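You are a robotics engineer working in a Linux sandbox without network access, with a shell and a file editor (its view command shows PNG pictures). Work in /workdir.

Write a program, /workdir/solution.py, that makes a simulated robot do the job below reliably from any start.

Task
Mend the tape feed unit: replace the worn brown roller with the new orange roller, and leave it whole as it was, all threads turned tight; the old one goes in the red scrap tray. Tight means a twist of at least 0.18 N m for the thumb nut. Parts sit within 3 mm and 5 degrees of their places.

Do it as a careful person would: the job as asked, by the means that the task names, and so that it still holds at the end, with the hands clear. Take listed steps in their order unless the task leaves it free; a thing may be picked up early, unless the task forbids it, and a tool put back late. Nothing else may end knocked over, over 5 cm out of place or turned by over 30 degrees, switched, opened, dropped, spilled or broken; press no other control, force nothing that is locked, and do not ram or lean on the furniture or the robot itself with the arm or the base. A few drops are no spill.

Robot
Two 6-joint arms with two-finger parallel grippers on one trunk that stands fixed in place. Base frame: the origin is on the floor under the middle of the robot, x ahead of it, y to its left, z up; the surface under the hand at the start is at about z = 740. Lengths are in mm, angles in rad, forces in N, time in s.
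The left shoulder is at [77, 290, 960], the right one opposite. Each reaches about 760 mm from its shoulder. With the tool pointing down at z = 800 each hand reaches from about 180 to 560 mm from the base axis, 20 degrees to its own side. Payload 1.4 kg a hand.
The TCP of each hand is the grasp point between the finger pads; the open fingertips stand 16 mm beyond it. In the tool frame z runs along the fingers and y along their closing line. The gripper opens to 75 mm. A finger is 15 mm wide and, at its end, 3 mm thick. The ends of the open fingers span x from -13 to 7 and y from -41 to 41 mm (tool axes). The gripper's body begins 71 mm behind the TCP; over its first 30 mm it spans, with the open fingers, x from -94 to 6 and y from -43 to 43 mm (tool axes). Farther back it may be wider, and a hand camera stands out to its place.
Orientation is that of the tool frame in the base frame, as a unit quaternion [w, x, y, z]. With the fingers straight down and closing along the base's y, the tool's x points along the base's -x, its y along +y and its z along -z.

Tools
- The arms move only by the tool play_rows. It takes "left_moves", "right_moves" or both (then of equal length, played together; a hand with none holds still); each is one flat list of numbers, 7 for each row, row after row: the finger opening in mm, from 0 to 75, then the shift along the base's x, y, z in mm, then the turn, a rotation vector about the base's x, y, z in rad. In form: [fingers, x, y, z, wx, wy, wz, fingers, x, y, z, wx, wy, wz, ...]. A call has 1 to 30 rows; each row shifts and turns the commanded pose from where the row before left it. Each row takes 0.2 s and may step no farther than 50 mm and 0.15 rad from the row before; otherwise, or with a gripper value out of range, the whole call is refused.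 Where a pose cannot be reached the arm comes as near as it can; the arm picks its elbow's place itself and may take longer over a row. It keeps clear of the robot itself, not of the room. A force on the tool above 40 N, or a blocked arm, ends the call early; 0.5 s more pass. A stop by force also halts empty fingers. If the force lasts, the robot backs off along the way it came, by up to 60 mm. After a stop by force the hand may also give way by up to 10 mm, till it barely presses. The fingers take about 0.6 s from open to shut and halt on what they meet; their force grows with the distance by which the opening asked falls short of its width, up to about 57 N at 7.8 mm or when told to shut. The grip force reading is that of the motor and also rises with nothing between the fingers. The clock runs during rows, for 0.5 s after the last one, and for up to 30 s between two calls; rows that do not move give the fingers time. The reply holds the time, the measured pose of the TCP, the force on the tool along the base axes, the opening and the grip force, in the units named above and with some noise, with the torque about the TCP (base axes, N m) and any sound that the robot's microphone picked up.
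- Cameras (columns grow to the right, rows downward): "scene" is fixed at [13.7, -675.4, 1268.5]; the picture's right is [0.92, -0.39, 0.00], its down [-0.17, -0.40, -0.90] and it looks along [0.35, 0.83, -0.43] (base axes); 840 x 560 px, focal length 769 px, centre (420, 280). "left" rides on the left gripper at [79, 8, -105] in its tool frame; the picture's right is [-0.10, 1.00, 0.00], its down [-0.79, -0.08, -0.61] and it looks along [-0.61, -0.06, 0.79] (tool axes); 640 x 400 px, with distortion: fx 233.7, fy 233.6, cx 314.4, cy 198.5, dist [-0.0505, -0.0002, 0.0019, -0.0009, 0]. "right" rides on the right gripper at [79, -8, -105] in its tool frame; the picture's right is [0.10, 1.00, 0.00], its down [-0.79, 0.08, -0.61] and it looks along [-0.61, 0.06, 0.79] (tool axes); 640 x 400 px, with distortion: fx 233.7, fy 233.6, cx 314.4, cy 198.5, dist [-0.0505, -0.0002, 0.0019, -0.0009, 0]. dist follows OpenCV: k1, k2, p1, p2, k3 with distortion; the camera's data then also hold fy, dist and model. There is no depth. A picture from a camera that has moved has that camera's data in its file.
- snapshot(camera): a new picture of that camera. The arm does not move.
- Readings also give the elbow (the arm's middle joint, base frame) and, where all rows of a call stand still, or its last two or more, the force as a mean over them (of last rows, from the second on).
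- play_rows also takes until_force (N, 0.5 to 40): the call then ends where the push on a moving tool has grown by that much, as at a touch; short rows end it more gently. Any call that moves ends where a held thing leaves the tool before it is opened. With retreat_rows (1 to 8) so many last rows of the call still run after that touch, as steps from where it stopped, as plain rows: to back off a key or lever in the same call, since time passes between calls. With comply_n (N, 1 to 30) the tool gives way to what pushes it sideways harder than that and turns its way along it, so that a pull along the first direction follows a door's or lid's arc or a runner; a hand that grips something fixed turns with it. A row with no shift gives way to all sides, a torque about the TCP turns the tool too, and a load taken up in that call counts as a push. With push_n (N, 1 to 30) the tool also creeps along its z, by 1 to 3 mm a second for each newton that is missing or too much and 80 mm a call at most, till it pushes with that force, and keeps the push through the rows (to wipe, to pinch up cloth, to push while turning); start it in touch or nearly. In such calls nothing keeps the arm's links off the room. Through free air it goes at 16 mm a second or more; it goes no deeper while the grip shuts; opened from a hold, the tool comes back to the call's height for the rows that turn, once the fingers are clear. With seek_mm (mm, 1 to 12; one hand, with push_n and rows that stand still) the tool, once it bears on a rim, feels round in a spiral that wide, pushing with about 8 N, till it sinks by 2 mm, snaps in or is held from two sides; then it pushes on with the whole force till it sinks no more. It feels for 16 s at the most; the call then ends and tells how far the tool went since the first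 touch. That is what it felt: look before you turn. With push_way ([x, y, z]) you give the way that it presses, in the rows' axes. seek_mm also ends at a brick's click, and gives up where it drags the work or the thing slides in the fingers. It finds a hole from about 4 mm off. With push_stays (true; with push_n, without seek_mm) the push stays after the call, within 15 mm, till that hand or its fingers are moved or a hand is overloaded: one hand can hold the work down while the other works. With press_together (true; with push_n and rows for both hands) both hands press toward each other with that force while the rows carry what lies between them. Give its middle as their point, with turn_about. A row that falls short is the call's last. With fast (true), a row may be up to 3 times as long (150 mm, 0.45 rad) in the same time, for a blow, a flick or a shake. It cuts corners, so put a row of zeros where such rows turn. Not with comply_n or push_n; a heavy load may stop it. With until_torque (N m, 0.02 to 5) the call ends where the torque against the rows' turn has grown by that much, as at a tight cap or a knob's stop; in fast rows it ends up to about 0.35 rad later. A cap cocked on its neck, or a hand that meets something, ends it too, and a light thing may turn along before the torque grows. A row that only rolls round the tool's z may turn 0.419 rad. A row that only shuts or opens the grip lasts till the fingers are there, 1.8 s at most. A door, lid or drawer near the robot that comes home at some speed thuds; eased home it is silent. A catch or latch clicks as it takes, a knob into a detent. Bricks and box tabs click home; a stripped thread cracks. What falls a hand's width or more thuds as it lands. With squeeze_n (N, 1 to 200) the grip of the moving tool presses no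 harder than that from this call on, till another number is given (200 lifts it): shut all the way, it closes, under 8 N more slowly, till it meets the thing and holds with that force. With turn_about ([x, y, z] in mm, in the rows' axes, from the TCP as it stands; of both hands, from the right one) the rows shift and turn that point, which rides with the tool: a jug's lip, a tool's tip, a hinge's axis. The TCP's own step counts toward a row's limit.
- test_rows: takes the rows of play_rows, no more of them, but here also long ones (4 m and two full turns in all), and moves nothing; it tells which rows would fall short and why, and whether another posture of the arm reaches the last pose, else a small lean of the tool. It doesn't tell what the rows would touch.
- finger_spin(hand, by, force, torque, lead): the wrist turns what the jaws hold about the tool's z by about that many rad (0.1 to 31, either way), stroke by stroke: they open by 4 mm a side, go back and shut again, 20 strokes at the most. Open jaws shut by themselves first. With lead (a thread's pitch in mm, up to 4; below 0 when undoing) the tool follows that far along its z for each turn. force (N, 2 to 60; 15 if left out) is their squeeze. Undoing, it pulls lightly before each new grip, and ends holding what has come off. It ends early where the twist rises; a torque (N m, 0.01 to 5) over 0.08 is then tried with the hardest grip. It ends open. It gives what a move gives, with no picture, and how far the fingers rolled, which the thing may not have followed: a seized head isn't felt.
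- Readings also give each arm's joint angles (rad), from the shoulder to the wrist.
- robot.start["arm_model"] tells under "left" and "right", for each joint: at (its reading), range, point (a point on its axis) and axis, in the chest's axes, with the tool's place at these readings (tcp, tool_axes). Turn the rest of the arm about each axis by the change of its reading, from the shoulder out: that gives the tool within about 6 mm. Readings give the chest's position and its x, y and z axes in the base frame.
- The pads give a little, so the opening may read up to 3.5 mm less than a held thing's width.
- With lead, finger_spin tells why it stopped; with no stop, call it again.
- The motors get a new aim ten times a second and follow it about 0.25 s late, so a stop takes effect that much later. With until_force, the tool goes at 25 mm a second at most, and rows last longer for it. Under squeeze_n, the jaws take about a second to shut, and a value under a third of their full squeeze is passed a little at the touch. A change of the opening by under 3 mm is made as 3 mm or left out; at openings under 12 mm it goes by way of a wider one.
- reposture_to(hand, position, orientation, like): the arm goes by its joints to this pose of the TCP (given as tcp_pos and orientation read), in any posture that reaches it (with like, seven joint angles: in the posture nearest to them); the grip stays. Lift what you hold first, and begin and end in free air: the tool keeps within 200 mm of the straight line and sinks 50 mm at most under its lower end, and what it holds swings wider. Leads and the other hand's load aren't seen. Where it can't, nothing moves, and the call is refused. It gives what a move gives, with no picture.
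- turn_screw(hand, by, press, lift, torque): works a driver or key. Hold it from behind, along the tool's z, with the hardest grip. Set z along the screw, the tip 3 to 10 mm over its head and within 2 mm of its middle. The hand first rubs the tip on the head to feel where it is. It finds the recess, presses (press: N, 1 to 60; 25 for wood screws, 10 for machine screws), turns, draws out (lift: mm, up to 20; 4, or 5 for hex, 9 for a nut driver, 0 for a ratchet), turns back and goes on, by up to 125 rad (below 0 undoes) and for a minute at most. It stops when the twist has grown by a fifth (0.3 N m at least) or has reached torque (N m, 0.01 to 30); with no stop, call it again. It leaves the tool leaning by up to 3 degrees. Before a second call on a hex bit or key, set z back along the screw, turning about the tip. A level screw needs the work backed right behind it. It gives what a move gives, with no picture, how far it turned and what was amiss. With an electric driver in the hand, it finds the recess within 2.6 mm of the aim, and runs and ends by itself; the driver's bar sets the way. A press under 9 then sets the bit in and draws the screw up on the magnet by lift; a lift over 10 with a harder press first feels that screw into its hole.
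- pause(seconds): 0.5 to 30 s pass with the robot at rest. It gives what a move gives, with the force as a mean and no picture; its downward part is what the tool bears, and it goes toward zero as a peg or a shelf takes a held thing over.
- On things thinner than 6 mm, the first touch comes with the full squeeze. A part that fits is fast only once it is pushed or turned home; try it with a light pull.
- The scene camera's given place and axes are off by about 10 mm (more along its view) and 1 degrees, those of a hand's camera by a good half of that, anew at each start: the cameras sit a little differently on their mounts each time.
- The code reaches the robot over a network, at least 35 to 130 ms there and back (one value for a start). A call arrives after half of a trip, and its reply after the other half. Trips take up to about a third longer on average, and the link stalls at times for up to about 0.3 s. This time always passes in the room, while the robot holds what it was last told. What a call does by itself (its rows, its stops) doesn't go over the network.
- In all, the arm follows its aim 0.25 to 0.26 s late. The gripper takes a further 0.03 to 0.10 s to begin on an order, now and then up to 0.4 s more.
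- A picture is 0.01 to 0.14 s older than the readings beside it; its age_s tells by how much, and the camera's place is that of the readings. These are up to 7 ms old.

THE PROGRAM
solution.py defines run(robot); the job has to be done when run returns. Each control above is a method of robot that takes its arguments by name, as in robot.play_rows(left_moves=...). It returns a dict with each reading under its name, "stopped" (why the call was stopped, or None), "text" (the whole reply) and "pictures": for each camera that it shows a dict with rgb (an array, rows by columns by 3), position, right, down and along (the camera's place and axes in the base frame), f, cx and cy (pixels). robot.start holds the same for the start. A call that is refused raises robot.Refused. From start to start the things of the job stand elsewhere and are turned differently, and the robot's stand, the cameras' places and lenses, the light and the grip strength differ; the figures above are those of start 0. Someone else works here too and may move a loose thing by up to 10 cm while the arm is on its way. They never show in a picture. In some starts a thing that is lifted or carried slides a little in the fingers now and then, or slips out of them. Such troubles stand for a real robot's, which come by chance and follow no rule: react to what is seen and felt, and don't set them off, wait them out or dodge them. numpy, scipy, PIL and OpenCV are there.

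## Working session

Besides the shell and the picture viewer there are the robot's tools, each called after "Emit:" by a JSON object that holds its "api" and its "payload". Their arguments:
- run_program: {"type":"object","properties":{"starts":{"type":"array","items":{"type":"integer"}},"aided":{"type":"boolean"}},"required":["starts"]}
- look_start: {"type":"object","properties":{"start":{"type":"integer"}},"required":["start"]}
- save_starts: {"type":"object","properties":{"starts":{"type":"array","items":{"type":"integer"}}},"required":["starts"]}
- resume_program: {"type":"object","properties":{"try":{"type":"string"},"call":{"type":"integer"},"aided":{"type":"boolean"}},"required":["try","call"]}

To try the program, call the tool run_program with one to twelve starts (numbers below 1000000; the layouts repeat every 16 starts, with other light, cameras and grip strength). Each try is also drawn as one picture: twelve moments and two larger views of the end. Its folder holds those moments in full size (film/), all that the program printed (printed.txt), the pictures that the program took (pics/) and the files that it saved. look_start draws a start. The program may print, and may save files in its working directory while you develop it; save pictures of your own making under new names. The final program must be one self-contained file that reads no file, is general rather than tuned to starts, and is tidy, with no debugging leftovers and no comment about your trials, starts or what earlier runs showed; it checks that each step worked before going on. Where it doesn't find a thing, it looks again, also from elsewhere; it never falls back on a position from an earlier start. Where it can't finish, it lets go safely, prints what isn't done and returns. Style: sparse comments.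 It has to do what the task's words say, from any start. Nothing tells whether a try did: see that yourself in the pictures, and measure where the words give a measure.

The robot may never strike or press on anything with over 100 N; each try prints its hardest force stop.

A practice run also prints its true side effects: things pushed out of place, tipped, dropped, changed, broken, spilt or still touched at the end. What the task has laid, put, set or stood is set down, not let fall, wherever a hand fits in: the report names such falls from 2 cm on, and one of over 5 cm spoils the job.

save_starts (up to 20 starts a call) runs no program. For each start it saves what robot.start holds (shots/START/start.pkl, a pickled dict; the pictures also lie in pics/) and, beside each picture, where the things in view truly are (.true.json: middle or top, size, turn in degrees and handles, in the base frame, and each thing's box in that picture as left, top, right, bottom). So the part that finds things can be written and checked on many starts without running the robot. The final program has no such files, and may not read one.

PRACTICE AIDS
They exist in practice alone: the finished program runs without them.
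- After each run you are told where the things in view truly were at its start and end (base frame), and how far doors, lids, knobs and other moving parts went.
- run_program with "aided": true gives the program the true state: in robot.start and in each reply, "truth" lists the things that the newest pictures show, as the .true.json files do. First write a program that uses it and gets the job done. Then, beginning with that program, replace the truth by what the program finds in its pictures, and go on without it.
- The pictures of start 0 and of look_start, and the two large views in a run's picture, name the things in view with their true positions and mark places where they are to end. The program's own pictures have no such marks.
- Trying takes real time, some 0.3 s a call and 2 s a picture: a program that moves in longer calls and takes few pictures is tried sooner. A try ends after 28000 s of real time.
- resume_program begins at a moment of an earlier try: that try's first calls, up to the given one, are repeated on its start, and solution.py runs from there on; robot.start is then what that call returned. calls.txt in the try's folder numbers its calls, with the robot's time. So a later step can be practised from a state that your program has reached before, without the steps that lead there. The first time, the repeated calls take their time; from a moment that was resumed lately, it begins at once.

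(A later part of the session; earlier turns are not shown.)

```bash
cd /workdir && cat dev/harness.py && cat dev/deck.py && ls runs | tail -20
```

```text
"""Dev only: records every reply, can replay an earlier try, prints details."""
import sys, pickle, os, time, traceback, json
sys.path.insert(0,'/workdir/dev')
import numpy as np
np.set_printoptions(precision=1,suppress=True,linewidth=220,legacy='1.25')
class End(BaseException): pass
class Rec:
    def __init__(s, robot, replay=None, upto=None):
        s.robot=robot; s.log=[]; s.old=[]; s.truth={}; s.n=0; s.Refused=getattr(robot,'Refused',type('R',(Exception,),{}))
        if replay:
            L=load(replay); s.start=L[0][2]; s.old=L[1:]
            if robot is not None: upto=min(range(1,len(L)),key=lambda i:abs(L[i][2].get('time',-9)-robot.start['time'])) if upto is None else upto
            if upto: s.old=s.old[:upto]
        else: s.start=robot.start
        s.f=open('log.pkl','wb') if robot is not None else None
        s.keep('start',{},s.start)
    def keep(s,name,kw,r):
        if s.f: pickle.dump((name,kw,r),s.f); s.f.flush()
        s.last=r
    def __getattr__(s,name):
        def call(**kw):
            s.n+=1
            if s.old:
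                n,k,r=s.old.pop(0)
                if n!=name or set(k)!=set(kw): print('REPLAY MISMATCH',s.n,n,name,list(k),list(kw)); raise End()
            elif s.robot is None: raise End()
            else: r=getattr(s.robot,name)(**kw)
            s.keep(name,kw,r); return r
        return call
def load(run):
    L=[]; f=open(f'/workdir/runs/{run}/log.pkl','rb')
    while True:
        try: L.append(pickle.load(f))
        except Exception: return L
def instrument(m,rec):
    deg=np.degrees
    def caller():
        f=sys._getframe(2); n=[]
        while f and len(n)<3:
            if f.f_code.co_filename.endswith('main.py') and f.f_code.co_name not in('<lambda>','attempt','run'): n.append(f.f_code.co_name)
            f=f.f_back
        return '<'.join(n)
    note=m.Hand.note
    def n2(s,r):
        note(s,r); h=s.name
        if hasattr(s,'aim'):
            T=s.pose(); x=[k for k in r if 'out of reach' in k]
            print(f"#{rec.n} {r['time']:.1f} {h[0]} {caller()[5:]} pad {m.apply(T,m.PAD)} yaw {deg(m.yaw_of(T)):.0f} F {np.array(r[h+'_wrist_force'])} tq {r[h+'_wrist_torque'][2]} g {s.width}",(r['stopped'] or '')[:110],r[x[0]] if x else '',*[f'{k}: {r[k]}' for k in r if 'sound' in k or 'heard' in k or 'micro' in k])
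    m.Hand.note=n2
    fit=m.View.fit
    def f2(s,outline,*a,**k):
        f=fit(s,outline,*a,**k); s.__dict__.setdefault('fits',[]).append((outline,f)); FITS.append((getattr(getattr(outline,'__self__',None),'name','fingers').split()[-1][:4],f)); return f
    m.View.fit=f2; FITS=[]
    def flush():
        F=sorted(FITS,key=lambda f:-f[1].merit)[:3] if len(FITS)>4 else FITS; t=(f'[{len(FITS)}] ' if len(FITS)>4 else '')+' '.join(f'{n} {f.match:.2f}({f.merit:.2f})/{f.seen:.2f}' for n,f in F); FITS.clear(); return t
    NAMES={'orange roller':'orange roller','worn roller':'worn brown roller','bridge':'bearing bridge','thumb nut':'thumb nut','scrap tray':'red scrap tray'}
    st=rec.start.get('truth'); U0=None
    if st:
        c=[t['centre'] for t in st if t['name']=='red scrap tray inside' and 0] 
        n=[t['centre'] for t in st if t['name']=='bearing bridge']
        if n: U0=np.array(n[0])-[0,-.5,34]
    def vs(job,part,T):
        tr=[t for t in rec.last.get('truth') or [] if t['name']==NAMES[part.name]]
        if not tr or U0 is None: return ''
        p=m.apply(m.inv(job.unit.pose)@T,[0,0,part.height/2]); t=min(tr,key=lambda t:np.linalg.norm(t['centre']-U0-p))
        return f"err {p-(t['centre']-U0)} tilt {deg(np.arccos(np.clip(T[2,2],-1,1))):.0f}/{t['tilt']}"
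    look=m.Job.look
    def l2(s,h):
        FITS.clear(); v=look(s,h); rec.view=v; rec.job=s
        if v is None: print("look None",flush()); return v
        t=f"#{rec.n} look {caller()} {flush()} sighted {v.sighted} shift {h.shift} {deg(m.rotvec(h.tilt))}"
        if h.holding:
            D=m.inv(h.part.grasp)@h.grasp; L=m.inv(s.unit.pose)@h.load_pose()
            t+=f" grasp {h.grasp[:3,3]-h.part.grasp[:3,3]} {deg(m.rotvec(h.grasp[:3,:3]@h.part.grasp[:3,:3].T))} load {L[:3,3]} {deg(m.yaw_of(L)):.1f} {vs(s,h.part,h.load_pose())}"
        print(t)
        if HOOK: HOOK[0](rec,s,h,v)
        return v
    m.Job.look=l2
    spot=m.Job.spot
    def s2(s,v,th,*a,**k):
        r=spot(s,v,th,*a,**k); print('     spot',th.name,r,flush(),(m.inv(s.unit.pose)@th.pose)[:3,3] if r else '',vs(s,th,th.pose) if r else ''); return r
    m.Job.spot=s2
    lp=m.Job.lift_on_pin
    def p2(s,v,part):
        r=lp(s,v,part); print('     lift',r and round(r,2),flush(),vs(s,part,m.raised(part.seat,r)) if r is not None else ''); return r
    m.Job.lift_on_pin=p2
HOOK=[]
def module(path):
    import types
    m=types.ModuleType('main'); m.SRC=open(path).read(); exec(compile(m.SRC,'main.py','exec'),m.__dict__); return m
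def go(robot,replay=None,upto=None,patch=None,current=False):
    if robot is not None:
        out=sys.stdout; f=open('details.txt','w')
        class Tee:
            def write(s,t):
                f.write(t); f.flush()
                if t.startswith(('Trying','Stopped','While','Traceback','  File','REPLAY')) or 'Error' in t: out.write(t[:150]+'\n')
            def flush(s): out.flush()
        sys.stdout=Tee()
        try: return go2(robot,replay,upto,patch,current)
        finally: sys.stdout=out
    return go2(robot,replay,upto,patch,current)
def go2(robot,replay=None,upto=None,patch=None,current=False):
    used=f'/workdir/runs/{replay}/used.txt'
    m=module(used if robot is None and not current and os.path.exists(used) else '/workdir/dev/main.py')
    if robot is not None: open('used.txt','w').write(m.SRC)
    rec=Rec(robot,replay,upto); instrument(m,rec); rec.m=m
    if patch: patch(m,rec)
    t=time.time()
    try: m.run(rec)
    except End: print('END')
    except Exception: traceback.print_exc(file=sys.stdout)
    print('wall',time.time()-t)
    return rec
if __name__=='__main__': go(None,sys.argv[1],current=len(sys.argv)>2)
"""Dev only: sets the orange roller down by the deck, unknown to the job."""
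import numpy as np
def relocate(m,rec,s,part,x,y):
    tr=[t for t in rec.start['truth'] if t['name']=='bearing bridge'][0]['centre']; off=tr[0]-s.unit.pose[0,3]
    col=s.table[:,abs(m.CELLS[0,:,1]-y)<60].mean(1)>.5; edge=m.CELLS[np.argmax(col),0,0]+off
    x=max(x,edge+14)-off
    old=part.pose.copy(); T=m.upright((x,y,m.TABLE)); best=None
    for h in s.hands:
      for lean in np.radians([15,25,35]):
        yaws=h.unwound(np.arange(24)*np.pi/12); M=s.rate(h,part,[part.grip_pose(w,lean) for w in yaws])
        ws=np.radians([0,15,-15,30,-30]); A=s.rate(h,part,[m.hand_pose(m.apply(T,part.grip*m.UP),w,lean) for w in ws])
        if min(M.max(),A.max())>(-1e3 if best is None else best[0]): best=min(M.max(),A.max()),h,ws[A.argmax()],yaws[M.argmax()],lean
    if best is None: return False
    _,h,yaw,w,lean=best
    if not s.pick(h,part,w,lean,0,0): return False
    P=h.pose_for(T,yaw); h.travel(m.aloft(P)); h.move(m.over(P,9),step=15); h.move(m.raised(P,6),step=3); h.sink(20); h.release(); h.move(m.aloft(h.pose()),step=20); s.look(h)
    t=[t['centre'] for t in rec.last.get('truth') or [] if t['name']=='orange roller']; h.rest()
    print(f'Trying: relocated to {t} edge {edge:.0f} off {off:.1f}')
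    d=old[:3,3]-part.pose[:3,3]; part.pose=m.pose(d*min(1,90/np.linalg.norm(d)))@m.level(part.pose); return True
def seeded(rec): return np.random.default_rng(int(abs(sum(rec.start['left_tcp_pos'])*1e3+sum(rec.start['right_tcp_pos'])*7e4)))
def make():
    def patch(m,rec):
        put=m.Job.put_on; done=[]; rng=seeded(rec)
        def put_on(s,part):
            if part is s.new and not done:
                done.append(1)
                for _ in range(4):
                    if relocate(m,rec,s,part,rng.uniform(168,192),part.pose[1,3]+rng.uniform(-50,50)): break
            return put(s,part)
        m.Job.put_on=put_on
    return patch
def many(n):
    def patch(m,rec):
        rng=seeded(rec)
        def run(s):
            s.attempt(s.survey); s.new.seat,s.new.entry=s.worn.seat,s.worn.entry
            for k in range(n):
                def step():
                    h=s.best_hand(s.new,s.new.seat); s.fetch(h,s.new); print(f'Trying: FETCHED {rec.n}'); s.park(h)
                try:
                    for _ in range(12):
                        if relocate(m,rec,s,s.new,rng.uniform(166,195),s.unit.pose[1,3]+rng.uniform(-120,120)): s.attempt(step); break
                except (m.Impasse,m.Setback) as e: print(f'Stopped in the patch: {e}'); s.setbacks=0; s.recover()
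            s.withdraw()
        m.Job.run=run
    return patch
066_start349
066_start350
066_start351
066_start352
066_start353
066_start354
066_start355
066_start356
066_start357
066_start358
066_start359
067_start355
068_start325
068_start335
068_start338
068_start355
069_start325
069_start335
069_start338
069_start355
```

```bash
cd /workdir && cat runs/069_start355/details.txt | cut -c1-220 | head -150
```

```text
#1 1.2 r move<travel pad [ 309.  -130.7  970.7] yaw 0 F [-0.5 -0.7  0.8] tq 0.06 g 75.1  
#2 look survey fing 0.99(0.89)/1.00 sighted False shift [0. 0. 0.] [0. 0. 0.]
     spot scrap tray True unit 0.99(0.99)/0.99 unit 0.99(0.99)/0.99 tray 0.98(0.93)/1.00 [ 49.2 300.  -39.6] err [-0.8  0.5  0.9] tilt 0/0
     spot orange roller True roll 1.00(1.00)/1.00 [-128.8  -51.5  -40. ] err [ 1.2 -0.   0. ] tilt 0/0
#3 5.6 r move<travel pad [ 299.2 -381.8  970.3] yaw -0 F [-3.5  1.1 -1.1] tq -0.02 g 0.0  
#4 look survey  sighted False shift [ 0.   0.  -0.6] [-0.4  0.2 -0.1]
#5 7.3 l move<travel pad [308.5 133.2 969.4] yaw 0 F [ 2.4 -1.1  1.1] tq 0.02 g 75.1  
#6 look survey fing 0.99(0.96)/1.00 sighted False shift [0. 0. 0.] [0. 0. 0.]
#7 11.0 l move<travel pad [300.8 378.9 968.1] yaw 0 F [-3.2 -1.5 -2.9] tq 0.02 g 0.0  
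#8 look survey  sighted False shift [-9.4 -2.2  4.2] [-0.2 -5.9  5.3]
#9 14.8 r move<travel pad [ 239.4 -136.   862.6] yaw -75 F [2.4 0.5 0.4] tq -0.04 g 46.4  
#10 look find<close_in<pick unit 0.99(0.96)/0.62 sighted True shift [ 3.8  0.2 -0.6] [0.2 0.6 0.3]
     spot orange roller True roll 1.00(1.00)/1.00 [-129.3  -51.8  -39.6] err [ 0.7 -0.3  0.4] tilt 0/0
#11 16.3 r move<travel pad [ 238.5 -135.5  779.4] yaw -75 F [-1.8 -0.1  1.8] tq 0.01 g 46.4  
#12 look close_in<pick unit 0.88(0.85)/0.70 sighted True shift [4.8 0.2 1.1] [0.1 0.8 0.2]
     spot orange roller True roll 1.00(0.97)/1.00 [-129.6  -52.7  -38.8] err [ 0.4 -1.2  1.2] tilt 0/0
#13 17.7 r move<close_in pad [ 238.7 -136.1  762.4] yaw -75 F [ 0.5 -0.7  2. ] tq -0.02 g 46.4  
#14 19.0 r move<close_in pad [ 239.  -137.4  752.9] yaw -75 F [0.  1.6 2.8] tq -0.01 g 46.4  
#15 20.4 r shut<pick pad [ 239.  -137.9  752.5] yaw -75 F [ 0.9  0.6 -0.2] tq -0.02 g 31.0  
#16 22.3 r move<pick pad [ 238.8 -138.   863. ] yaw -75 F [ 0.3 -0.5 -1.8] tq 0.01 g 31.0  
#17 25.2 r move<travel pad [193.7 -23.7 864.4] yaw -0 F [-2.3 -2.7 -0.1] tq 0.0 g 31.0  
#18 27.2 r move pad [192.5 -24.6 761.2] yaw -0 F [-1.  -0.1  1.8] tq -0.01 g 31.0  
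#19 28.3 r move pad [192.  -24.3 757.5] yaw -0 F [-0.6 -1.6  2.3] tq 0.02 g 31.0  
#20 29.1 r sink pad [191.9 -24.6 754.9] yaw -0 F [-2.1 -2.9  4.5] tq -0.02 g 31.0  
#21 30.0 r sink pad [191.3 -24.5 754.5] yaw -0 F [-1.2 -2.6  6.1] tq -0.04 g 31.0  
#22 30.8 r sink pad [191.4 -24.3 755. ] yaw -0 F [1.1 0.3 2.6] tq 0.01 g 31.0  
#23 31.9 r release pad [191.  -24.8 754.2] yaw -0 F [1.4 1.6 0.7] tq -0.02 g 45.8  
#24 33.7 r move pad [192. -25. 863.] yaw -0 F [ 1.6  1.8 -1.3] tq 0.01 g 45.8  
#25 look   sighted False shift [4.8 0.2 1.1] [0.1 0.8 0.2]
#26 37.1 r move<travel pad [ 300.8 -379.1  968.5] yaw -0 F [-3.2  0.  -1.6] tq -0.02 g 45.8  
Trying: relocated to [[192.0, -29.0, 751.0]] edge 152 off -0.9
#27 41.2 l move<travel pad [ 227.6 -107.8  865.1] yaw -90 F [-4.3  8.  -0.4] tq 0.06 g 45.5  
#28 look find<close_in<pick unit 0.00(0.00)/0.00 unit 0.97(0.92)/0.49 sighted True shift [-12.6  -0.9   2.8] [-4.  -3.2  4.9]
     spot orange roller False [55] roll 0.32(0.30)/1.00 roll 0.31(0.30)/1.00 roll 0.31(0.29)/0.80  
#29 45.5 l move<travel pad [ 240.3 -107.5  921.5] yaw -0 F [-1.7  3.3 -1.6] tq -0.03 g 45.5  
#30 look find<close_in<pick unit 0.91(0.77)/1.00 sighted True shift [-15.   -9.5   6.1] [-4.1 -4.9  5. ]
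     lift None roll 0.34(0.24)/0.64 
     spot orange roller False [6] roll 0.00(0.00)/0.00 roll 0.00(0.00)/0.00 roll 0.00(0.00)/0.00  
#31 49.4 l move<travel pad [ 256.8 -107.3  921.4] yaw -97 F [ 1.4 -2.2  1.3] tq 0.05 g 45.5  
#32 look find<close_in<pick unit 0.52(0.48)/0.51 unit 1.00(0.99)/0.53 sighted True shift [-19.1 -10.    3.4] [-1.8 -4.9  5.4]
     lift None roll 0.25(0.23)/0.72 
     spot orange roller False [70] fing 1.00(1.00)/0.41 roll 0.97(0.95)/0.41 roll 0.63(0.61)/1.00  
#33 54.2 l move<travel pad [240.7  22.7 920. ] yaw -1 F [ 2.8 -4.7  1.3] tq -0.04 g 45.5  
#34 look find<close_in<pick unit 0.89(0.79)/1.00 sighted True shift [-13.   -6.4   6.3] [-3.4 -5.3  5.3]
     lift None roll 0.48(0.43)/0.85 
     spot orange roller False [44] roll 1.00(0.99)/0.44 fing 0.97(0.96)/0.42 roll 0.59(0.58)/0.52  
#35 58.6 l move<travel pad [ 287.6 -107.6  921.1] yaw -97 F [-5.1  8.6 -1.9] tq 0.01 g 45.5  
#36 look find<close_in<pick unit 1.00(0.94)/0.54 sighted True shift [-15.   -8.1   3.7] [-1.6 -4.7  5.7]
     lift None roll 0.23(0.17)/0.74 
     spot orange roller False [94] roll 1.00(0.99)/0.50 fing 1.00(0.99)/0.49 roll 0.57(0.56)/0.31  
#37 64.1 l move<travel pad [311.  129.4 969.2] yaw -0 F [ 6.2 -2.4  2.4] tq -0.09 g 45.5  
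#38 look find<close_in<pick  sighted False shift [-15.   -8.1   3.7] [-1.6 -4.7  5.7]
     spot orange roller False [66] roll 1.00(0.98)/0.23 roll 0.86(0.81)/0.50 roll 0.83(0.80)/0.47  
#39 67.6 l move<travel pad [298.8 378.4 971.1] yaw 0 F [-2.7 -1.3 -0.6] tq 0.02 g 45.5  
#40 look find<close_in<pick  sighted False shift [-15.   -8.1   3.7] [-1.6 -4.7  5.7]
     spot orange roller False [28] roll 0.95(0.90)/0.51 roll 0.93(0.89)/0.50 roll 0.93(0.89)/0.50  
#41 70.3 l move<travel pad [241.3 201.  968.1] yaw -0 F [ 0.6 -0.1  0.2] tq -0.03 g 45.5  
#42 look find<close_in<pick  sighted False shift [-15.   -8.1   3.7] [-1.6 -4.7  5.7]
     spot orange roller True [13] roll 0.96(0.85)/1.00 roll 0.69(0.62)/1.00 roll 0.69(0.62)/1.00 [-186.2   31.   -28.3] err [-11.2 -26.5  11.7] tilt 0/0
#43 73.6 l move<travel pad [204.5 -51.6 865.8] yaw 29 F [-4.5  3.9  0.1] tq -0.04 g 45.5  
#44 look find<close_in<pick unit 0.29(0.23)/0.29 unit 0.95(0.89)/0.30 sighted False shift [-15.   -8.1   3.7] [-1.6 -4.7  5.7]
     spot orange roller True roll 1.00(0.97)/1.00 [-178.3   37.5  -29.5] err [ -3.3 -20.   10.5] tilt 0/0
#45 75.3 l move<travel pad [190.7 -45.8 789.9] yaw 30 F [-0.8  1.9  2.4] tq -0.04 g 45.5  
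#46 look close_in<pick<shift  sighted False shift [-15.   -8.1   3.7] [-1.6 -4.7  5.7]
     spot orange roller True roll 1.00(0.99)/1.00 [-178.    42.6  -35.2] err [ -3.  -14.9   4.8] tilt 0/0
#47 77.0 l move<close_in pad [188.2 -42.5 765.8] yaw 30 F [-1.8  0.   3.2] tq -0.04 g 45.5  
#48 78.2 l move<close_in pad [191.3 -43.3 761.5] yaw 30 F [-7.9  3.9  8.2] tq 0.23 g 45.5  
#49 79.5 l shut<pick pad [191.4 -44.2 761.2] yaw 30 F [-7.2  2.1  6.6] tq 0.04 g 31.3  
#50 81.7 l move<pick pad [193.6 -42.9 845.3] yaw 30 F [-0.2 -0.9 -0.6] tq 0.01 g 0.0 stopped in row 6 (left hand): the held thing left the tool; the commanded pose is now the measured one 
Trying again: the orange roller slipped out of the fingers.
#51 82.9 l release<recover pad [193.3 -43.  845.3] yaw 30 F [-0.5 -0.3  0.2] tq 0.01 g 46.4  
#52 84.0 l move<recover pad [192.9 -41.9 863.4] yaw 30 F [ 0.6 -0.5 -1.7] tq -0.04 g 46.4  
#53 look find<recover  sighted False shift [-15.   -8.1   3.7] [-1.6 -4.7  5.7]
     spot orange roller True [13] roll 1.00(0.97)/0.71 roll 1.00(0.97)/0.71 roll 1.00(0.95)/0.71 [-168.3   19.2  -19.8] err [  0.2 -20.2   4.2] tilt 90/90
#54 86.7 l move<travel pad [202.  -77.7 866.7] yaw 8 F [-1.5  3.3  1.1] tq -0.02 g 46.4  
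#55 look find<close_in<pick unit 1.00(0.89)/0.29 sighted False shift [-15.   -8.1   3.7] [-1.6 -4.7  5.7]
     spot orange roller True [13] roll 1.00(0.92)/1.00 roll 1.00(0.92)/1.00 roll 0.85(0.77)/1.00 [-174.9   31.9  -25.4] err [-6.6 -7.5 -1.4] tilt 90/90
#56 88.6 l move<travel pad [194.6 -64.7 783.7] yaw 7 F [0.4 0.1 1.9] tq 0.06 g 46.4  
#57 look close_in<pick<shift unit 0.00(0.00)/0.00 sighted False shift [-15.   -8.1   3.7] [-1.6 -4.7  5.7]
     spot orange roller False [57] roll 0.70(0.67)/1.00 roll 0.70(0.67)/1.00 roll 0.66(0.65)/1.00  
#58 90.8 l move<close_in pad [193.5 -63.4 765.2] yaw 7 F [-0.2 -1.   2.8] tq 0.03 g 46.4  
#59 92.1 l move<close_in pad [194.7 -63.6 756.4] yaw 7 F [-0.5  0.   2. ] tq 0.02 g 46.4  
#60 93.9 l shut<pick pad [194.9 -63.9 754.9] yaw 6 F [-2.8  3.3  1.4] tq -0.04 g 22.0  
#61 95.8 l move<pick pad [196.9 -65.  861.6] yaw 6 F [ 1.  -0.5 -2.8] tq 0.03 g 22.0  
#62 98.9 l move<travel pad [293.1  65.8 863.6] yaw 59 F [ 2.5 -3.6 -1. ] tq -0.03 g 22.0  
#63 look park<shift<fetch roll 0.00(0.00)/0.00 roll 0.40(0.27)/0.56 unit 0.52(0.49)/0.46 unit 0.98(0.96)/0.45 sighted True shift [-12.9  -7.2   4.3] [-1.7 -7.3  4.6] grasp [ -2.8  11.  -10.6] [-90.8 -23.5   0. ] load [-7
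#64 101.2 l move<set_down pad [294.   65.7 766.5] yaw 60 F [0.4 0.2 2.6] tq -0.02 g 22.0  
#65 102.1 l sink<set_down pad [293.6  65.7 763.3] yaw 60 F [-0.6  0.5  1.9] tq 0.0 g 22.0  
#66 102.9 l sink<set_down pad [293.7  65.8 759.7] yaw 60 F [0.  0.  1.8] tq -0.01 g 22.0  
#67 103.8 l sink<set_down pad [293.7  66.3 757. ] yaw 60 F [-0.5 -0.6  2.2] tq 0.0 g 22.0  
#68 104.7 l sink<set_down pad [293.2  66.3 753.8] yaw 60 F [-0.7 -0.4  1.5] tq 0.01 g 22.0  
#69 105.5 l sink<set_down pad [293.4  66.2 750.4] yaw 60 F [ 1.2 -1.3  1.6] tq 0.02 g 22.0  
#70 106.3 l sink<set_down pad [293.2  66.  749.8] yaw 60 F [-1.3  0.1  7.9] tq 0.04 g 22.0  
#71 107.2 l sink<set_down pad [293.3  66.  748.9] yaw 60 F [-1.5  2.  14.5] tq 0.04 g 22.0  
#72 108.0 l sink<set_down pad [293.3  65.9 749.2] yaw 60 F [ 0.4  0.2 10. ] tq 0.05 g 22.0  
#73 109.1 l release<set_down pad [292.7  66.7 747.9] yaw 60 F [0.4 0.3 3.6] tq 0.03 g 45.8  
#74 110.6 l move<set_down pad [291.4  66.6 862.3] yaw 60 F [-1.2  2.8 -1.7] tq -0.08 g 45.8  
#75 look find<park<shift unit 0.98(0.97)/0.45 sighted True shift [-11.7  -5.7   3.7] [-1.6 -7.6  4.8]
     spot orange roller True [13] roll 0.96(0.91)/1.00 roll 0.89(0.84)/1.00 roll 0.99(0.80)/1.00 [-83.8 154.8 -26.4] err [ 0.7  1.6 -2.4] tilt 90/90
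#76 114.1 l move<travel pad [301.  378.7 969.2] yaw 0 F [-4.1 -1.4 -1.7] tq -0.01 g 45.8  
#77 119.5 r move<travel pad [294.2  64.5 866.9] yaw 149 F [2.6 1.6 1.3] tq 0.04 g 45.8  
#78 look find<close_in<pick unit 0.00(0.00)/0.00 unit 1.00(0.99)/0.13 sighted False shift [4.8 0.2 1.1] [0.1 0.8 0.2]
     spot orange roller True [13] roll 1.00(0.98)/1.00 roll 1.00(0.97)/1.00 roll 1.00(0.94)/1.00 [-88.9 161.6 -20.4] err [-4.4  8.6  3.6] tilt 90/90
#79 121.2 r move<travel pad [289.   71.3 788.4] yaw 150 F [-0.4 -1.1  1.2] tq -0.01 g 45.8  
#80 look close_in<pick<shift unit 0.52(0.48)/0.21 sighted False shift [4.8 0.2 1.1] [0.1 0.8 0.2]
     spot orange roller True [13] roll 1.00(0.99)/1.00 roll 1.00(0.99)/1.00 roll 0.71(0.67)/1.00 [-88.5 160.6 -18.8] err [-4.   7.7  5.2] tilt 90/90
#81 122.7 r move<close_in pad [289.   71.3 770. ] yaw 150 F [ 1.5  2.4 -0.3] tq -0.03 g 45.8  
#82 124.0 r move<close_in pad [290.   71.3 763.6] yaw 150 F [-1.5 -1.8  2.8] tq 0.01 g 45.8  
#83 125.4 r shut<pick pad [289.3  71.7 763. ] yaw 151 F [3.2 3.6 1.7] tq 0.01 g 30.7  
#84 127.3 r move<pick pad [290.9  71.8 862.2] yaw 151 F [ 3.3  3.1 -1.7] tq -0.01 g 30.7  
#85 130.3 r move<travel pad [351.7  81.8 863.7] yaw 150 F [-0.2  1.1  1.3] tq 0.02 g 30.7  
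#86 look park<shift<fetch roll 0.00(0.00)/0.00 roll 1.00(0.99)/0.73 unit 0.93(0.80)/0.97 sighted True shift [ 7.   1.1 -8.6] [-2.1  0.2 -0.2] grasp [-9.9 -0.1 -5.9] [-49.2 -69.5  84.8] load [-17.8 165.3  68.8] -30.0 err 
#87 132.4 r move<set_down pad [350.2  81.9 768.1] yaw 150 F [0.7 0.7 2.1] tq -0.01 g 30.7  
#88 133.2 r sink<set_down pad [350.5  81.6 764.8] yaw 150 F [-2.3 -4.9  1.8] tq -0.03 g 30.7  
#89 134.1 r sink<set_down pad [350.6  81.6 762.4] yaw 150 F [-1.  -1.2  1.3] tq -0.02 g 30.7  
#90 134.9 r sink<set_down pad [350.3  81.6 759.4] yaw 150 F [-0.5 -0.5  1.2] tq 0.01 g 30.7  
#91 135.8 r sink<set_down pad [350.1  81.5 756.1] yaw 150 F [-0.4 -0.6  1.9] tq -0.01 g 30.7  
#92 136.6 r sink<set_down pad [350.3  81.2 754.2] yaw 150 F [-2.1 -6.6  4.2] tq -0.02 g 30.7  
#93 137.5 r sink<set_down pad [350.3  81.3 753.7] yaw 150 F [-3.2 -5.6  6.4] tq 0.0 g 30.7  
#94 138.3 r sink<set_down pad [350.4  81.4 754.3] yaw 150 F [-0.2  3.9  3.3] tq 0.0 g 30.7  
#95 139.8 r release<set_down pad [350.1  81.2 754.8] yaw 150 F [-0.7 -0.3 -0.1] tq -0.01 g 45.8  
#96 141.2 r move<set_down pad [349.3  81.4 861.8] yaw 150 F [-1.  -5.4 -1. ] tq 0.02 g 45.8  
#97 look find<park<shift unit 0.89(0.86)/1.00 sighted True shift [  7.    1.1 -10.6] [-2.3  0.1 -0.1]
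     spot orange roller True roll 1.00(0.99)/1.00 [-24.2 167.7 -40. ] err [0.8 0.2 0. ] tilt 0/0
#98 147.3 r move<travel pad [ 301.6 -382.3  969.5] yaw 0 F [ 0.1 -0.6 -2.2] tq 0.0 g 45.8  
#99 150.2 l move<travel pad [340.5  83.2 867.3] yaw 30 F [-3.3  1.9 -0.3] tq -0.03 g 45.8  
#100 look find<close_in<pick unit 0.79(0.77)/0.64 unit 0.79(0.79)/0.64 sighted True shift [-11.6  -4.6   4.8] [-1.5 -6.7  5. ]
     spot orange roller True roll 0.99(0.99)/1.00 [-24.7 167.7 -39.7] err [0.3 0.2 0.3] tilt 0/0
#101 151.7 l move<travel pad [342.6  84.5 780.4] yaw 30 F [0.2 0.  3.3] tq 0.05 g 45.8  
#102 look close_in<pick<fetch unit 0.64(0.55)/0.59 sighted True shift [-10.9   1.1   2.6] [-3.3 -6.4  5. ]
     spot orange roller True roll 1.00(0.97)/1.00 [-25.1 167.7 -42. ] err [-0.1  0.2 -2. ] tilt 0/0
#103 153.2 l move<close_in pad [343.8  83.9 758.7] yaw 30 F [0.3 0.1 2.3] tq 0.02 g 45.8  
#104 154.4 l move<close_in pad [342.5  82.5 750.8] yaw 30 F [0.5 0.7 1.4] tq -0.05 g 45.8  
#105 155.9 l shut<pick pad [343.3  82.3 749.4] yaw 30 F [-2.1  1.9  0.2] tq 0.02 g 31.0  
#106 157.8 l move<pick pad [343.2  81.7 861.6] yaw 30 F [-2.7  1.8 -2.8] tq 0.0 g 31.0  
Trying: FETCHED 106
#107 158.8 l move<travel pad [338.9  80.7 862.8] yaw 30 F [ 2.7 -1.8 -1.7] tq -0.03 g 31.0  
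#108 look park roll 0.95(0.94)/0.65 unit 0.81(0.76)/0.62 unit 0.81(0.80)/0.62 sighted True shift [-10.9  -4.2   4.7] [-1.7 -6.8  5.3] grasp [-0.5  0.2 -0.3] [-14.8   0.1 -52.2] load [-28.  164.3  73.9] -5.3 err [ 0.  -0.
#109 161.1 l move<set_down pad [336.5  79.4 760.8] yaw 30 F [0.  0.4 2.8] tq 0.06 g 31.0  
#110 161.9 l sink<set_down pad [337.4  79.8 758. ] yaw 30 F [-0.8 -0.2  1.1] tq 0.05 g 31.0  
#111 162.8 l sink<set_down pad [337.3  80.2 754.9] yaw 30 F [ 1.  -1.4  1.1] tq 0.07 g 31.0  
#112 163.6 l sink<set_down pad [336.9  80.6 751.7] yaw 31 F [-0.3  0.2  1.7] tq 0.02 g 31.0  
#113 164.5 l sink<set_down pad [336.7  80.9 749.9] yaw 31 F [-3.5  1.4  4.9] tq 0.04 g 31.0  
#114 165.3 l sink<set_down pad [336.5  80.9 749.4] yaw 31 F [-3.3  2.5 13.4] tq 0.1 g 31.0  
#115 166.2 l sink<set_down pad [336.7  80.8 749.8] yaw 31 F [-1.1  0.   7.2] tq 0.05 g 31.0  
#116 167.2 l release<set_down pad [336.8  80.4 749.1] yaw 30 F [0.6 0.1 1.9] tq 0.06 g 46.1  
#117 168.7 l move<set_down pad [338.2  81.7 862.7] yaw 30 F [-1.2 -0.1 -2. ] tq 0.02 g 46.1  
#118 look find<park unit 0.83(0.82)/0.65 unit 0.81(0.80)/0.65 sighted True shift [-12.2  -6.2   5.1] [-1.5 -6.7  5.2]
     spot orange roller True roll 1.00(0.99)/1.00 [-32.3 164.7 -38.7] err [-0.3  0.2  1.3] tilt 0/0
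#119 172.0 l move<travel pad [299.3 378.8 971.4] yaw 0 F [-3.3 -0.5 -1.6] tq 0.05 g 46.1  
```

```bash
cd /workdir && grep -n "look\|spot\|Trying" runs/069_start355/details.txt | cut -c1-200 | sed -n 52,100p; ls runs/069_start355 runs/069_start355/film | head -40
```

```text
130:#102 look close_in<pick<fetch unit 0.64(0.55)/0.59 sighted True shift [-10.9   1.1   2.6] [-3.3 -6.4  5. ]
131:     spot orange roller True roll 1.00(0.97)/1.00 [-25.1 167.7 -42. ] err [-0.1  0.2 -2. ] tilt 0/0
136:Trying: FETCHED 106
138:#108 look park roll 0.95(0.94)/0.65 unit 0.81(0.76)/0.62 unit 0.81(0.80)/0.62 sighted True shift [-10.9  -4.2   4.7] [-1.7 -6.8  5.3] grasp [-0.5  0.2 -0.3] [-14.8   0.1 -52.2] load [-28.  164.3  
148:#118 look find<park unit 0.83(0.82)/0.65 unit 0.81(0.80)/0.65 sighted True shift [-12.2  -6.2   5.1] [-1.5 -6.7  5.2]
149:     spot orange roller True roll 1.00(0.99)/1.00 [-32.3 164.7 -38.7] err [-0.3  0.2  1.3] tilt 0/0
152:#121 look find<close_in<pick unit 0.89(0.85)/0.83 sighted True shift [ 6.7  0.7 -7.3] [-2.   0.4 -0. ]
153:     spot orange roller True roll 1.00(0.99)/1.00 [-31.6 164.7 -39.8] err [0.4 0.2 0.2] tilt 0/0
155:#123 look close_in<pick unit 0.84(0.75)/0.61 sighted True shift [  2.5   1.5 -13.4] [-3.3 -0.7  0.5]
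156:     spot orange roller True roll 1.00(0.98)/1.00 [-31.7 164.3 -41.2] err [ 0.3 -0.2 -1.2] tilt 0/0
175:#142 look  unit 0.81(0.74)/0.16 unit 1.00(0.99)/0.15 sighted False shift [  2.5   1.5 -13.4] [-3.3 -0.7  0.5]
177:Trying: relocated to [[191.0, -92.0, 751.0]] edge 162 off -0.9
179:#145 look find<close_in<pick unit 0.41(0.36)/0.84 unit 0.85(0.79)/0.92 sighted True shift [-15.7 -10.    4.7] [-0.9 -4.7  5.7]
180:     spot orange roller True roll 0.00(0.00)/0.00 roll 1.00(0.95)/1.00 [-175.4   -4.7  -39.3] err [0.6 0.8 0.7] tilt 0/0
183:#148 look find<close_in<pick unit 0.73(0.61)/0.67 unit 0.89(0.84)/0.68 sighted True shift [4.7 1.3 0.4] [-1.1  0.3 -0.1]
184:     spot orange roller True [13] roll 1.00(0.89)/1.00 roll 0.38(0.38)/1.00 roll 0.38(0.38)/1.00 [-174.2   -4.6  -39.8] err [1.8 0.9 0.2] tilt 0/0
186:#150 look close_in<pick<shift unit 0.79(0.77)/0.42 sighted True shift [ 7.3 -0.6  1.7] [-0.8  0.9 -0.5]
187:     spot orange roller True [26] fing 0.98(0.92)/1.00 roll 0.72(0.39)/1.00 roll 0.36(0.33)/1.00 [-176.    -4.6  -35.7] err [0.  0.9 4.3] tilt 0/0
193:#156 look park<shift<fetch roll 1.00(1.00)/0.70 unit 0.86(0.82)/0.41 unit 0.81(0.68)/0.43 sighted True shift [ 8.1  1.6 -4.5] [-1.9  0.5 -0.2] grasp [-6.1 -0.2  1.2] [ -0.2 -27.  -57.1] load [-75.
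203:#166 look find<park<shift unit 0.82(0.82)/0.42 unit 0.84(0.73)/0.43 sighted True shift [  8.4  32.6 -26.8] [-10.8   0.6  -0.2]
204:     spot orange roller True [13] roll 1.00(0.90)/1.00 roll 0.33(0.32)/1.00 roll 0.31(0.30)/1.00 [-77.3 145.5 -40.3] err [ 0.7 -3.  -0.3] tilt 0/0
208:#170 look find<close_in<pick unit 0.49(0.47)/0.48 unit 0.98(0.96)/0.45 sighted True shift [-12.4  -6.5   4.4] [-1.7 -7.3  4.8]
209:     spot orange roller True roll 0.99(0.98)/1.00 [-78.  148.5 -39. ] err [0. 0. 1.] tilt 0/0
211:#172 look close_in<pick<fetch unit 0.85(0.84)/0.51 sighted True shift [-12.1  -5.    5.7] [-1.7 -7.2  4.7]
212:     spot orange roller True roll 1.00(0.99)/1.00 [-78.9 148.8 -38.9] err [-0.9  0.3  1.1] tilt 0/0
217:Trying: FETCHED 176
219:#178 look park roll 0.77(0.75)/0.65 roll 0.77(0.75)/0.65 unit 0.98(0.97)/0.46 sighted True shift [-13.1  -7.1   4.6] [-1.6 -7.4  4.6] grasp [-0.1 -0.1 -0.7] [-10.8   0.3 -42.6] load [-75.1 145.1  
228:#187 look find<park unit 0.98(0.97)/0.45 sighted True shift [-11.6  -6.3   3.4] [-1.4 -7.6  4.8]
229:     spot orange roller True roll 1.00(0.99)/1.00 [-73.7 153.2 -39.3] err [ 0.3 -0.3  0.7] tilt 0/0
232:#190 look find<close_in<pick  sighted False shift [  8.4  32.6 -26.8] [-10.8   0.6  -0.2]
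233:     spot orange roller True roll 1.00(0.98)/1.00 [-71.4 146.5 -43.2] err [ 2.6 -7.  -3.2] tilt 0/0
235:#192 look close_in<pick unit 0.30(0.28)/0.36 sighted False shift [  8.4  32.6 -26.8] [-10.8   0.6  -0.2]
236:     spot orange roller False [57] fing 0.81(0.67)/0.87 fing 0.45(0.44)/0.71 roll 0.42(0.41)/0.70  
241:#196 look find<close_in<pick unit 0.39(0.37)/0.49 unit 1.00(0.96)/0.52 sighted True shift [-16.2 -10.   -0.1] [-4.3 -8.2  3.2]
242:     spot orange roller True roll 1.00(0.99)/1.00 [-73.6 153.5 -39.9] err [ 0.4 -0.   0.1] tilt 0/0
244:#198 look close_in<pick unit 0.93(0.89)/0.45 sighted True shift [-18.8 -12.1  -1. ] [-3.4 -9.4  3.3]
245:     spot orange roller True roll 1.00(0.99)/1.00 [-75.3 153.  -39.2] err [-1.3 -0.5  0.8] tilt 0/0
260:#213 look  unit 0.00(0.00)/0.00 unit 1.00(0.94)/0.29 sighted False shift [-18.8 -12.1  -1. ] [-3.4 -9.4  3.3]
262:Trying: relocated to [[175.0, -63.0, 751.0]] edge 159 off -0.9
264:#216 look find<close_in<pick unit 0.08(0.01)/0.96 unit 0.84(0.75)/0.87 sighted True shift [-11.4  -0.1   4. ] [-2.7 -4.2  5.1]
265:     spot orange roller True [27] fing 1.00(0.88)/1.00 roll 0.70(0.66)/1.00 roll 0.70(0.66)/1.00 [-190.8   23.8  -38.6] err [1.2 0.3 1.4] tilt 0/0
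267:#218 look find<close_in<pick unit 0.00(0.00)/0.00 unit 0.97(0.93)/0.30 sighted False shift [-11.4  -0.1   4. ] [-2.7 -4.2  5.1]
268:     spot orange roller True [52] fing 0.94(0.84)/1.00 fing 0.84(0.75)/1.00 roll 0.64(0.61)/1.00 [-193.2    8.7  -33.3] err [ -1.2 -14.8   6.7] tilt 0/0
270:#220 look close_in<pick<shift  sighted False shift [-11.4  -0.1   4. ] [-2.7 -4.2  5.1]
271:     spot orange roller False [69] roll 0.70(0.68)/0.29 roll 0.69(0.67)/0.28 roll 0.70(0.65)/0.29  
272:Trying again: the orange roller does not show from close by.
275:#223 look find<close_in<pick unit 0.00(0.00)/0.00 unit 0.97(0.94)/0.33 sighted False shift [-11.4  -0.1   4. ] [-2.7 -4.2  5.1]
276:     spot orange roller True [13] roll 0.93(0.86)/1.00 roll 0.45(0.44)/1.00 roll 0.45(0.44)/1.00 [-194.3   10.   -36.5] err [ -2.3 -13.5   3.5] tilt 0/0
278:#225 look close_in<pick<shift  sighted False shift [-11.4  -0.1   4. ] [-2.7 -4.2  5.1]
runs/069_start355:
calls.txt
details.txt
film
film.png
log.pkl
pics
printed.txt
solution.py
used.txt

runs/069_start355/film:
00_0s.png
01_22s.png
02_49s.png
03_75s.png
04_99s.png
05_127s.png
06_150s.png
07_193s.png
08_248s.png
09_308s.png
10_386s.png
11_468s.png
```

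```bash
cd /workdir && cat > dev/t84.py <<'E'
import re,glob,numpy as np
rows=[]
for f in sorted(glob.glob('runs/0[3-6]*/details.txt')):
    hand=None; last={}
    for l in open(f):
        m=re.match(r'#\d+ [\d.]+ ([lr]) ',l)
        if m: hand=m.group(1); continue
        m=re.match(r'#(\d+) look (\S*) (.*) sighted (\w+) shift \[(.*?)\] \[(.*?)\]',l)
        if not m: continue
        sh,ti=(np.array(m.group(k).split(),float) for k in (5,6))
        U=re.findall(r'unit ([\d.]+)\(([-\d.]+)\)/([\d.]+)',m.group(3))
        if m.group(4)=='True' and hand in last and not m.group(3).startswith('['):
            rows.append((f,m.group(1),m.group(2),np.array(U,float),np.linalg.norm(sh-last[hand][0]),np.linalg.norm(ti-last[hand][1]),sh,ti))
        last[hand]=sh,ti
print(len(rows))
two=[r for r in rows if len(r[3])==2 and r[3][1,0]>max(r[3][0,0],0.8)]
print('again won',len(two))
for lo,hi in((0,.02),(.02,.04),(.04,.06),(.06,.1),(.1,.2),(.2,1.1)):
    S=[r for r in two if lo<=r[3][1,0]-r[3][0,0]<hi]
    if S: print(lo,hi,len(S),'shift',np.percentile([r[4] for r in S],[50,90,100]).round(1),'tilt',np.percentile([r[5] for r in S],[50,90,100]).round(1))
for r in sorted(rows,key=lambda r:-r[4])[:25]: print(r[0][5:-12],r[1],r[2],r[3].tolist(),round(r[4],1),round(r[5],1),r[6],r[7])
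E
python dev/t84.py
```

```text
5326
again won 278
0 0.02 45 shift [ 2.6  7.3 11.1] tilt [0.7 1.6 3.4]
0.02 0.04 23 shift [ 3.8 12.  38.2] tilt [1.2 3.  8.9]
0.04 0.06 4 shift [ 9.9 13.7 15.2] tilt [1.6 5.1 6.6]
0.06 0.1 11 shift [ 7.4 15.4 17.5] tilt [1.7 3.9 6.9]
0.1 0.2 11 shift [ 5.3 10.  14. ] tilt [1.3 2.5 2.5]
0.2 1.1 184 shift [ 5.2 12.5 37.4] tilt [2.1 3.7 8.9]
069_start355 166 find<park<shift [[0.82, 0.82, 0.42], [0.84, 0.73, 0.43]] 38.2 8.9 [  8.4  32.6 -26.8] [-10.8   0.6  -0.2]
069_start355 264 find<close_in<pick [[0.25, 0.02, 1.0], [0.95, 0.81, 1.0]] 37.4 8.8 [ 3.9  3.5 -3.8] [-2.   0.7 -0.1]
069_start325 73 find<close_in<pick [[0.86, 0.85, 0.45], [0.86, 0.77, 0.45]] 36.6 8.0 [  5.5  24.8 -23.4] [-10.9  -0.9   1.8]
069_start325 96 find<close_in<pick [[0.17, 0.08, 0.62], [0.96, 0.73, 0.6]] 34.5 8.9 [ 4.6 -0.9 -0.4] [-2.2  0.9  1.3]
046_start191 215 park<shift<fetch [[0.26, 0.13, 0.54], [0.86, 0.73, 0.64]] 28.8 3.6 [ 9.4  1.5 -0.3] [-0.8  5.2  4.8]
068_start355 187 park<withdraw [[0.5, 0.26, 0.74], [0.96, 0.92, 0.72]] 22.5 6.1 [-12.4  -2.    1.2] [ 0.8 -3.8  4.9]
068_start355 180 close_in<pick [[0.74, 0.01, 0.65]] 22.5 6.9 [-12.3   6.7 -19.6] [-5.3 -3.5  5.3]
041_start130 165 find<close_in<pick [[0.28, 0.15, 0.56], [0.99, 0.93, 0.52]] 19.2 7.4 [-9.8  6.9  0.8] [2.6 0.5 1.8]
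068_start355 91 find<close_in<pick [[0.21, 0.14, 0.8], [0.87, 0.8, 0.88]] 17.6 1.7 [-16.1 -12.6   5.2] [-1.1 -4.7  5.9]
041_start130 162 close_in<pick<fetch [[0.81, 0.69, 0.53], [0.88, 0.78, 0.54]] 17.5 6.9 [-25.3  -4.1   3.3] [ 7.8 -3.4  5.3]
046_start190 191 close_in<pick<fetch [[0.88, 0.49, 0.5]] 17.2 4.7 [10.7 -2.5 -3.2] [ 0.3 -0.6 -2.4]
045_start175 175 find<close_in<pick [[0.32, 0.23, 0.81], [0.88, 0.82, 0.84]] 17.1 2.0 [17.   8.6 -5.3] [0.7 5.4 4.5]
034_start119 103 park<shift<take_off [[0.82, 0.73, 0.5], [0.85, 0.79, 0.51]] 16.5 4.9 [-14.6 -19.2  -3.3] [ 7.4 -5.5 -0.1]
041_start132 160 close_in<pick<fetch [[0.61, 0.45, 0.54], [0.91, 0.86, 0.52]] 16.5 4.0 [-2.9 -5.8  0.1] [ 1.  -2.3 -2.3]
034_start119 114 look_at_unit<tell_rollers_apart [[0.95, 0.64, 0.65]] 15.7 4.5 [-4.3 -7.6 -0.8] [ 4.4 -2.8 -2.2]
069_start338 91  [[0.32, 0.26, 0.37], [0.95, 0.9, 0.45]] 15.6 6.0 [-6.9 -4.1 -6.3] [ 4.2 -1.   1.1]
045_start171 140 find<close_in<pick [[0.84, 0.75, 0.56], [0.91, 0.85, 0.55]] 15.4 2.8 [1.4 6.7 2.9] [ 2.8 -0.9 -2.9]
041_start130 167 close_in<pick<fetch [[0.8, 0.7, 0.53], [0.85, 0.76, 0.54]] 15.2 6.6 [-22.   -1.5   4.2] [ 7.4 -2.6  5.1]
069_start355 216 find<close_in<pick [[0.08, 0.01, 0.96], [0.84, 0.75, 0.87]] 15.0 5.5 [-11.4  -0.1   4. ] [-2.7 -4.2  5.1]
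069_start335 28 find<close_in<pick [[0.21, 0.17, 0.67], [0.96, 0.9, 0.63]] 14.8 4.2 [26.4 13.3 -4.1] [2.7 4.5 5.7]
042_start143 145 find<close_in<pick [[0.34, 0.3, 0.49], [0.98, 0.95, 0.49]] 14.8 1.6 [29.8 23.6 -7.9] [0.4 7.1 2.5]
046_start190 189 find<close_in<pick [[0.87, 0.79, 0.51], [0.94, 0.91, 0.52]] 14.5 3.8 [ -1.7 -12.6   3.1] [ 4.2 -2.1 -0.2]
046_start191 242 find<recover [[0.86, 0.66, 0.89], [0.86, 0.8, 0.89]] 14.3 2.9 [17.5  8.8  1.8] [-1.4  6.6  3.7]
069_start355 148 find<close_in<pick [[0.73, 0.61, 0.67], [0.89, 0.84, 0.68]] 14.0 2.5 [4.7 1.3 0.4] [-1.1  0.3 -0.1]
068_start338 60 park<shift<fetch [[0.36, 0.24, 1.0], [0.98, 0.96, 0.96]] 13.8 1.4 [ 3.9 -3.3 -0.5] [-1.3  4.5  0.1]
```

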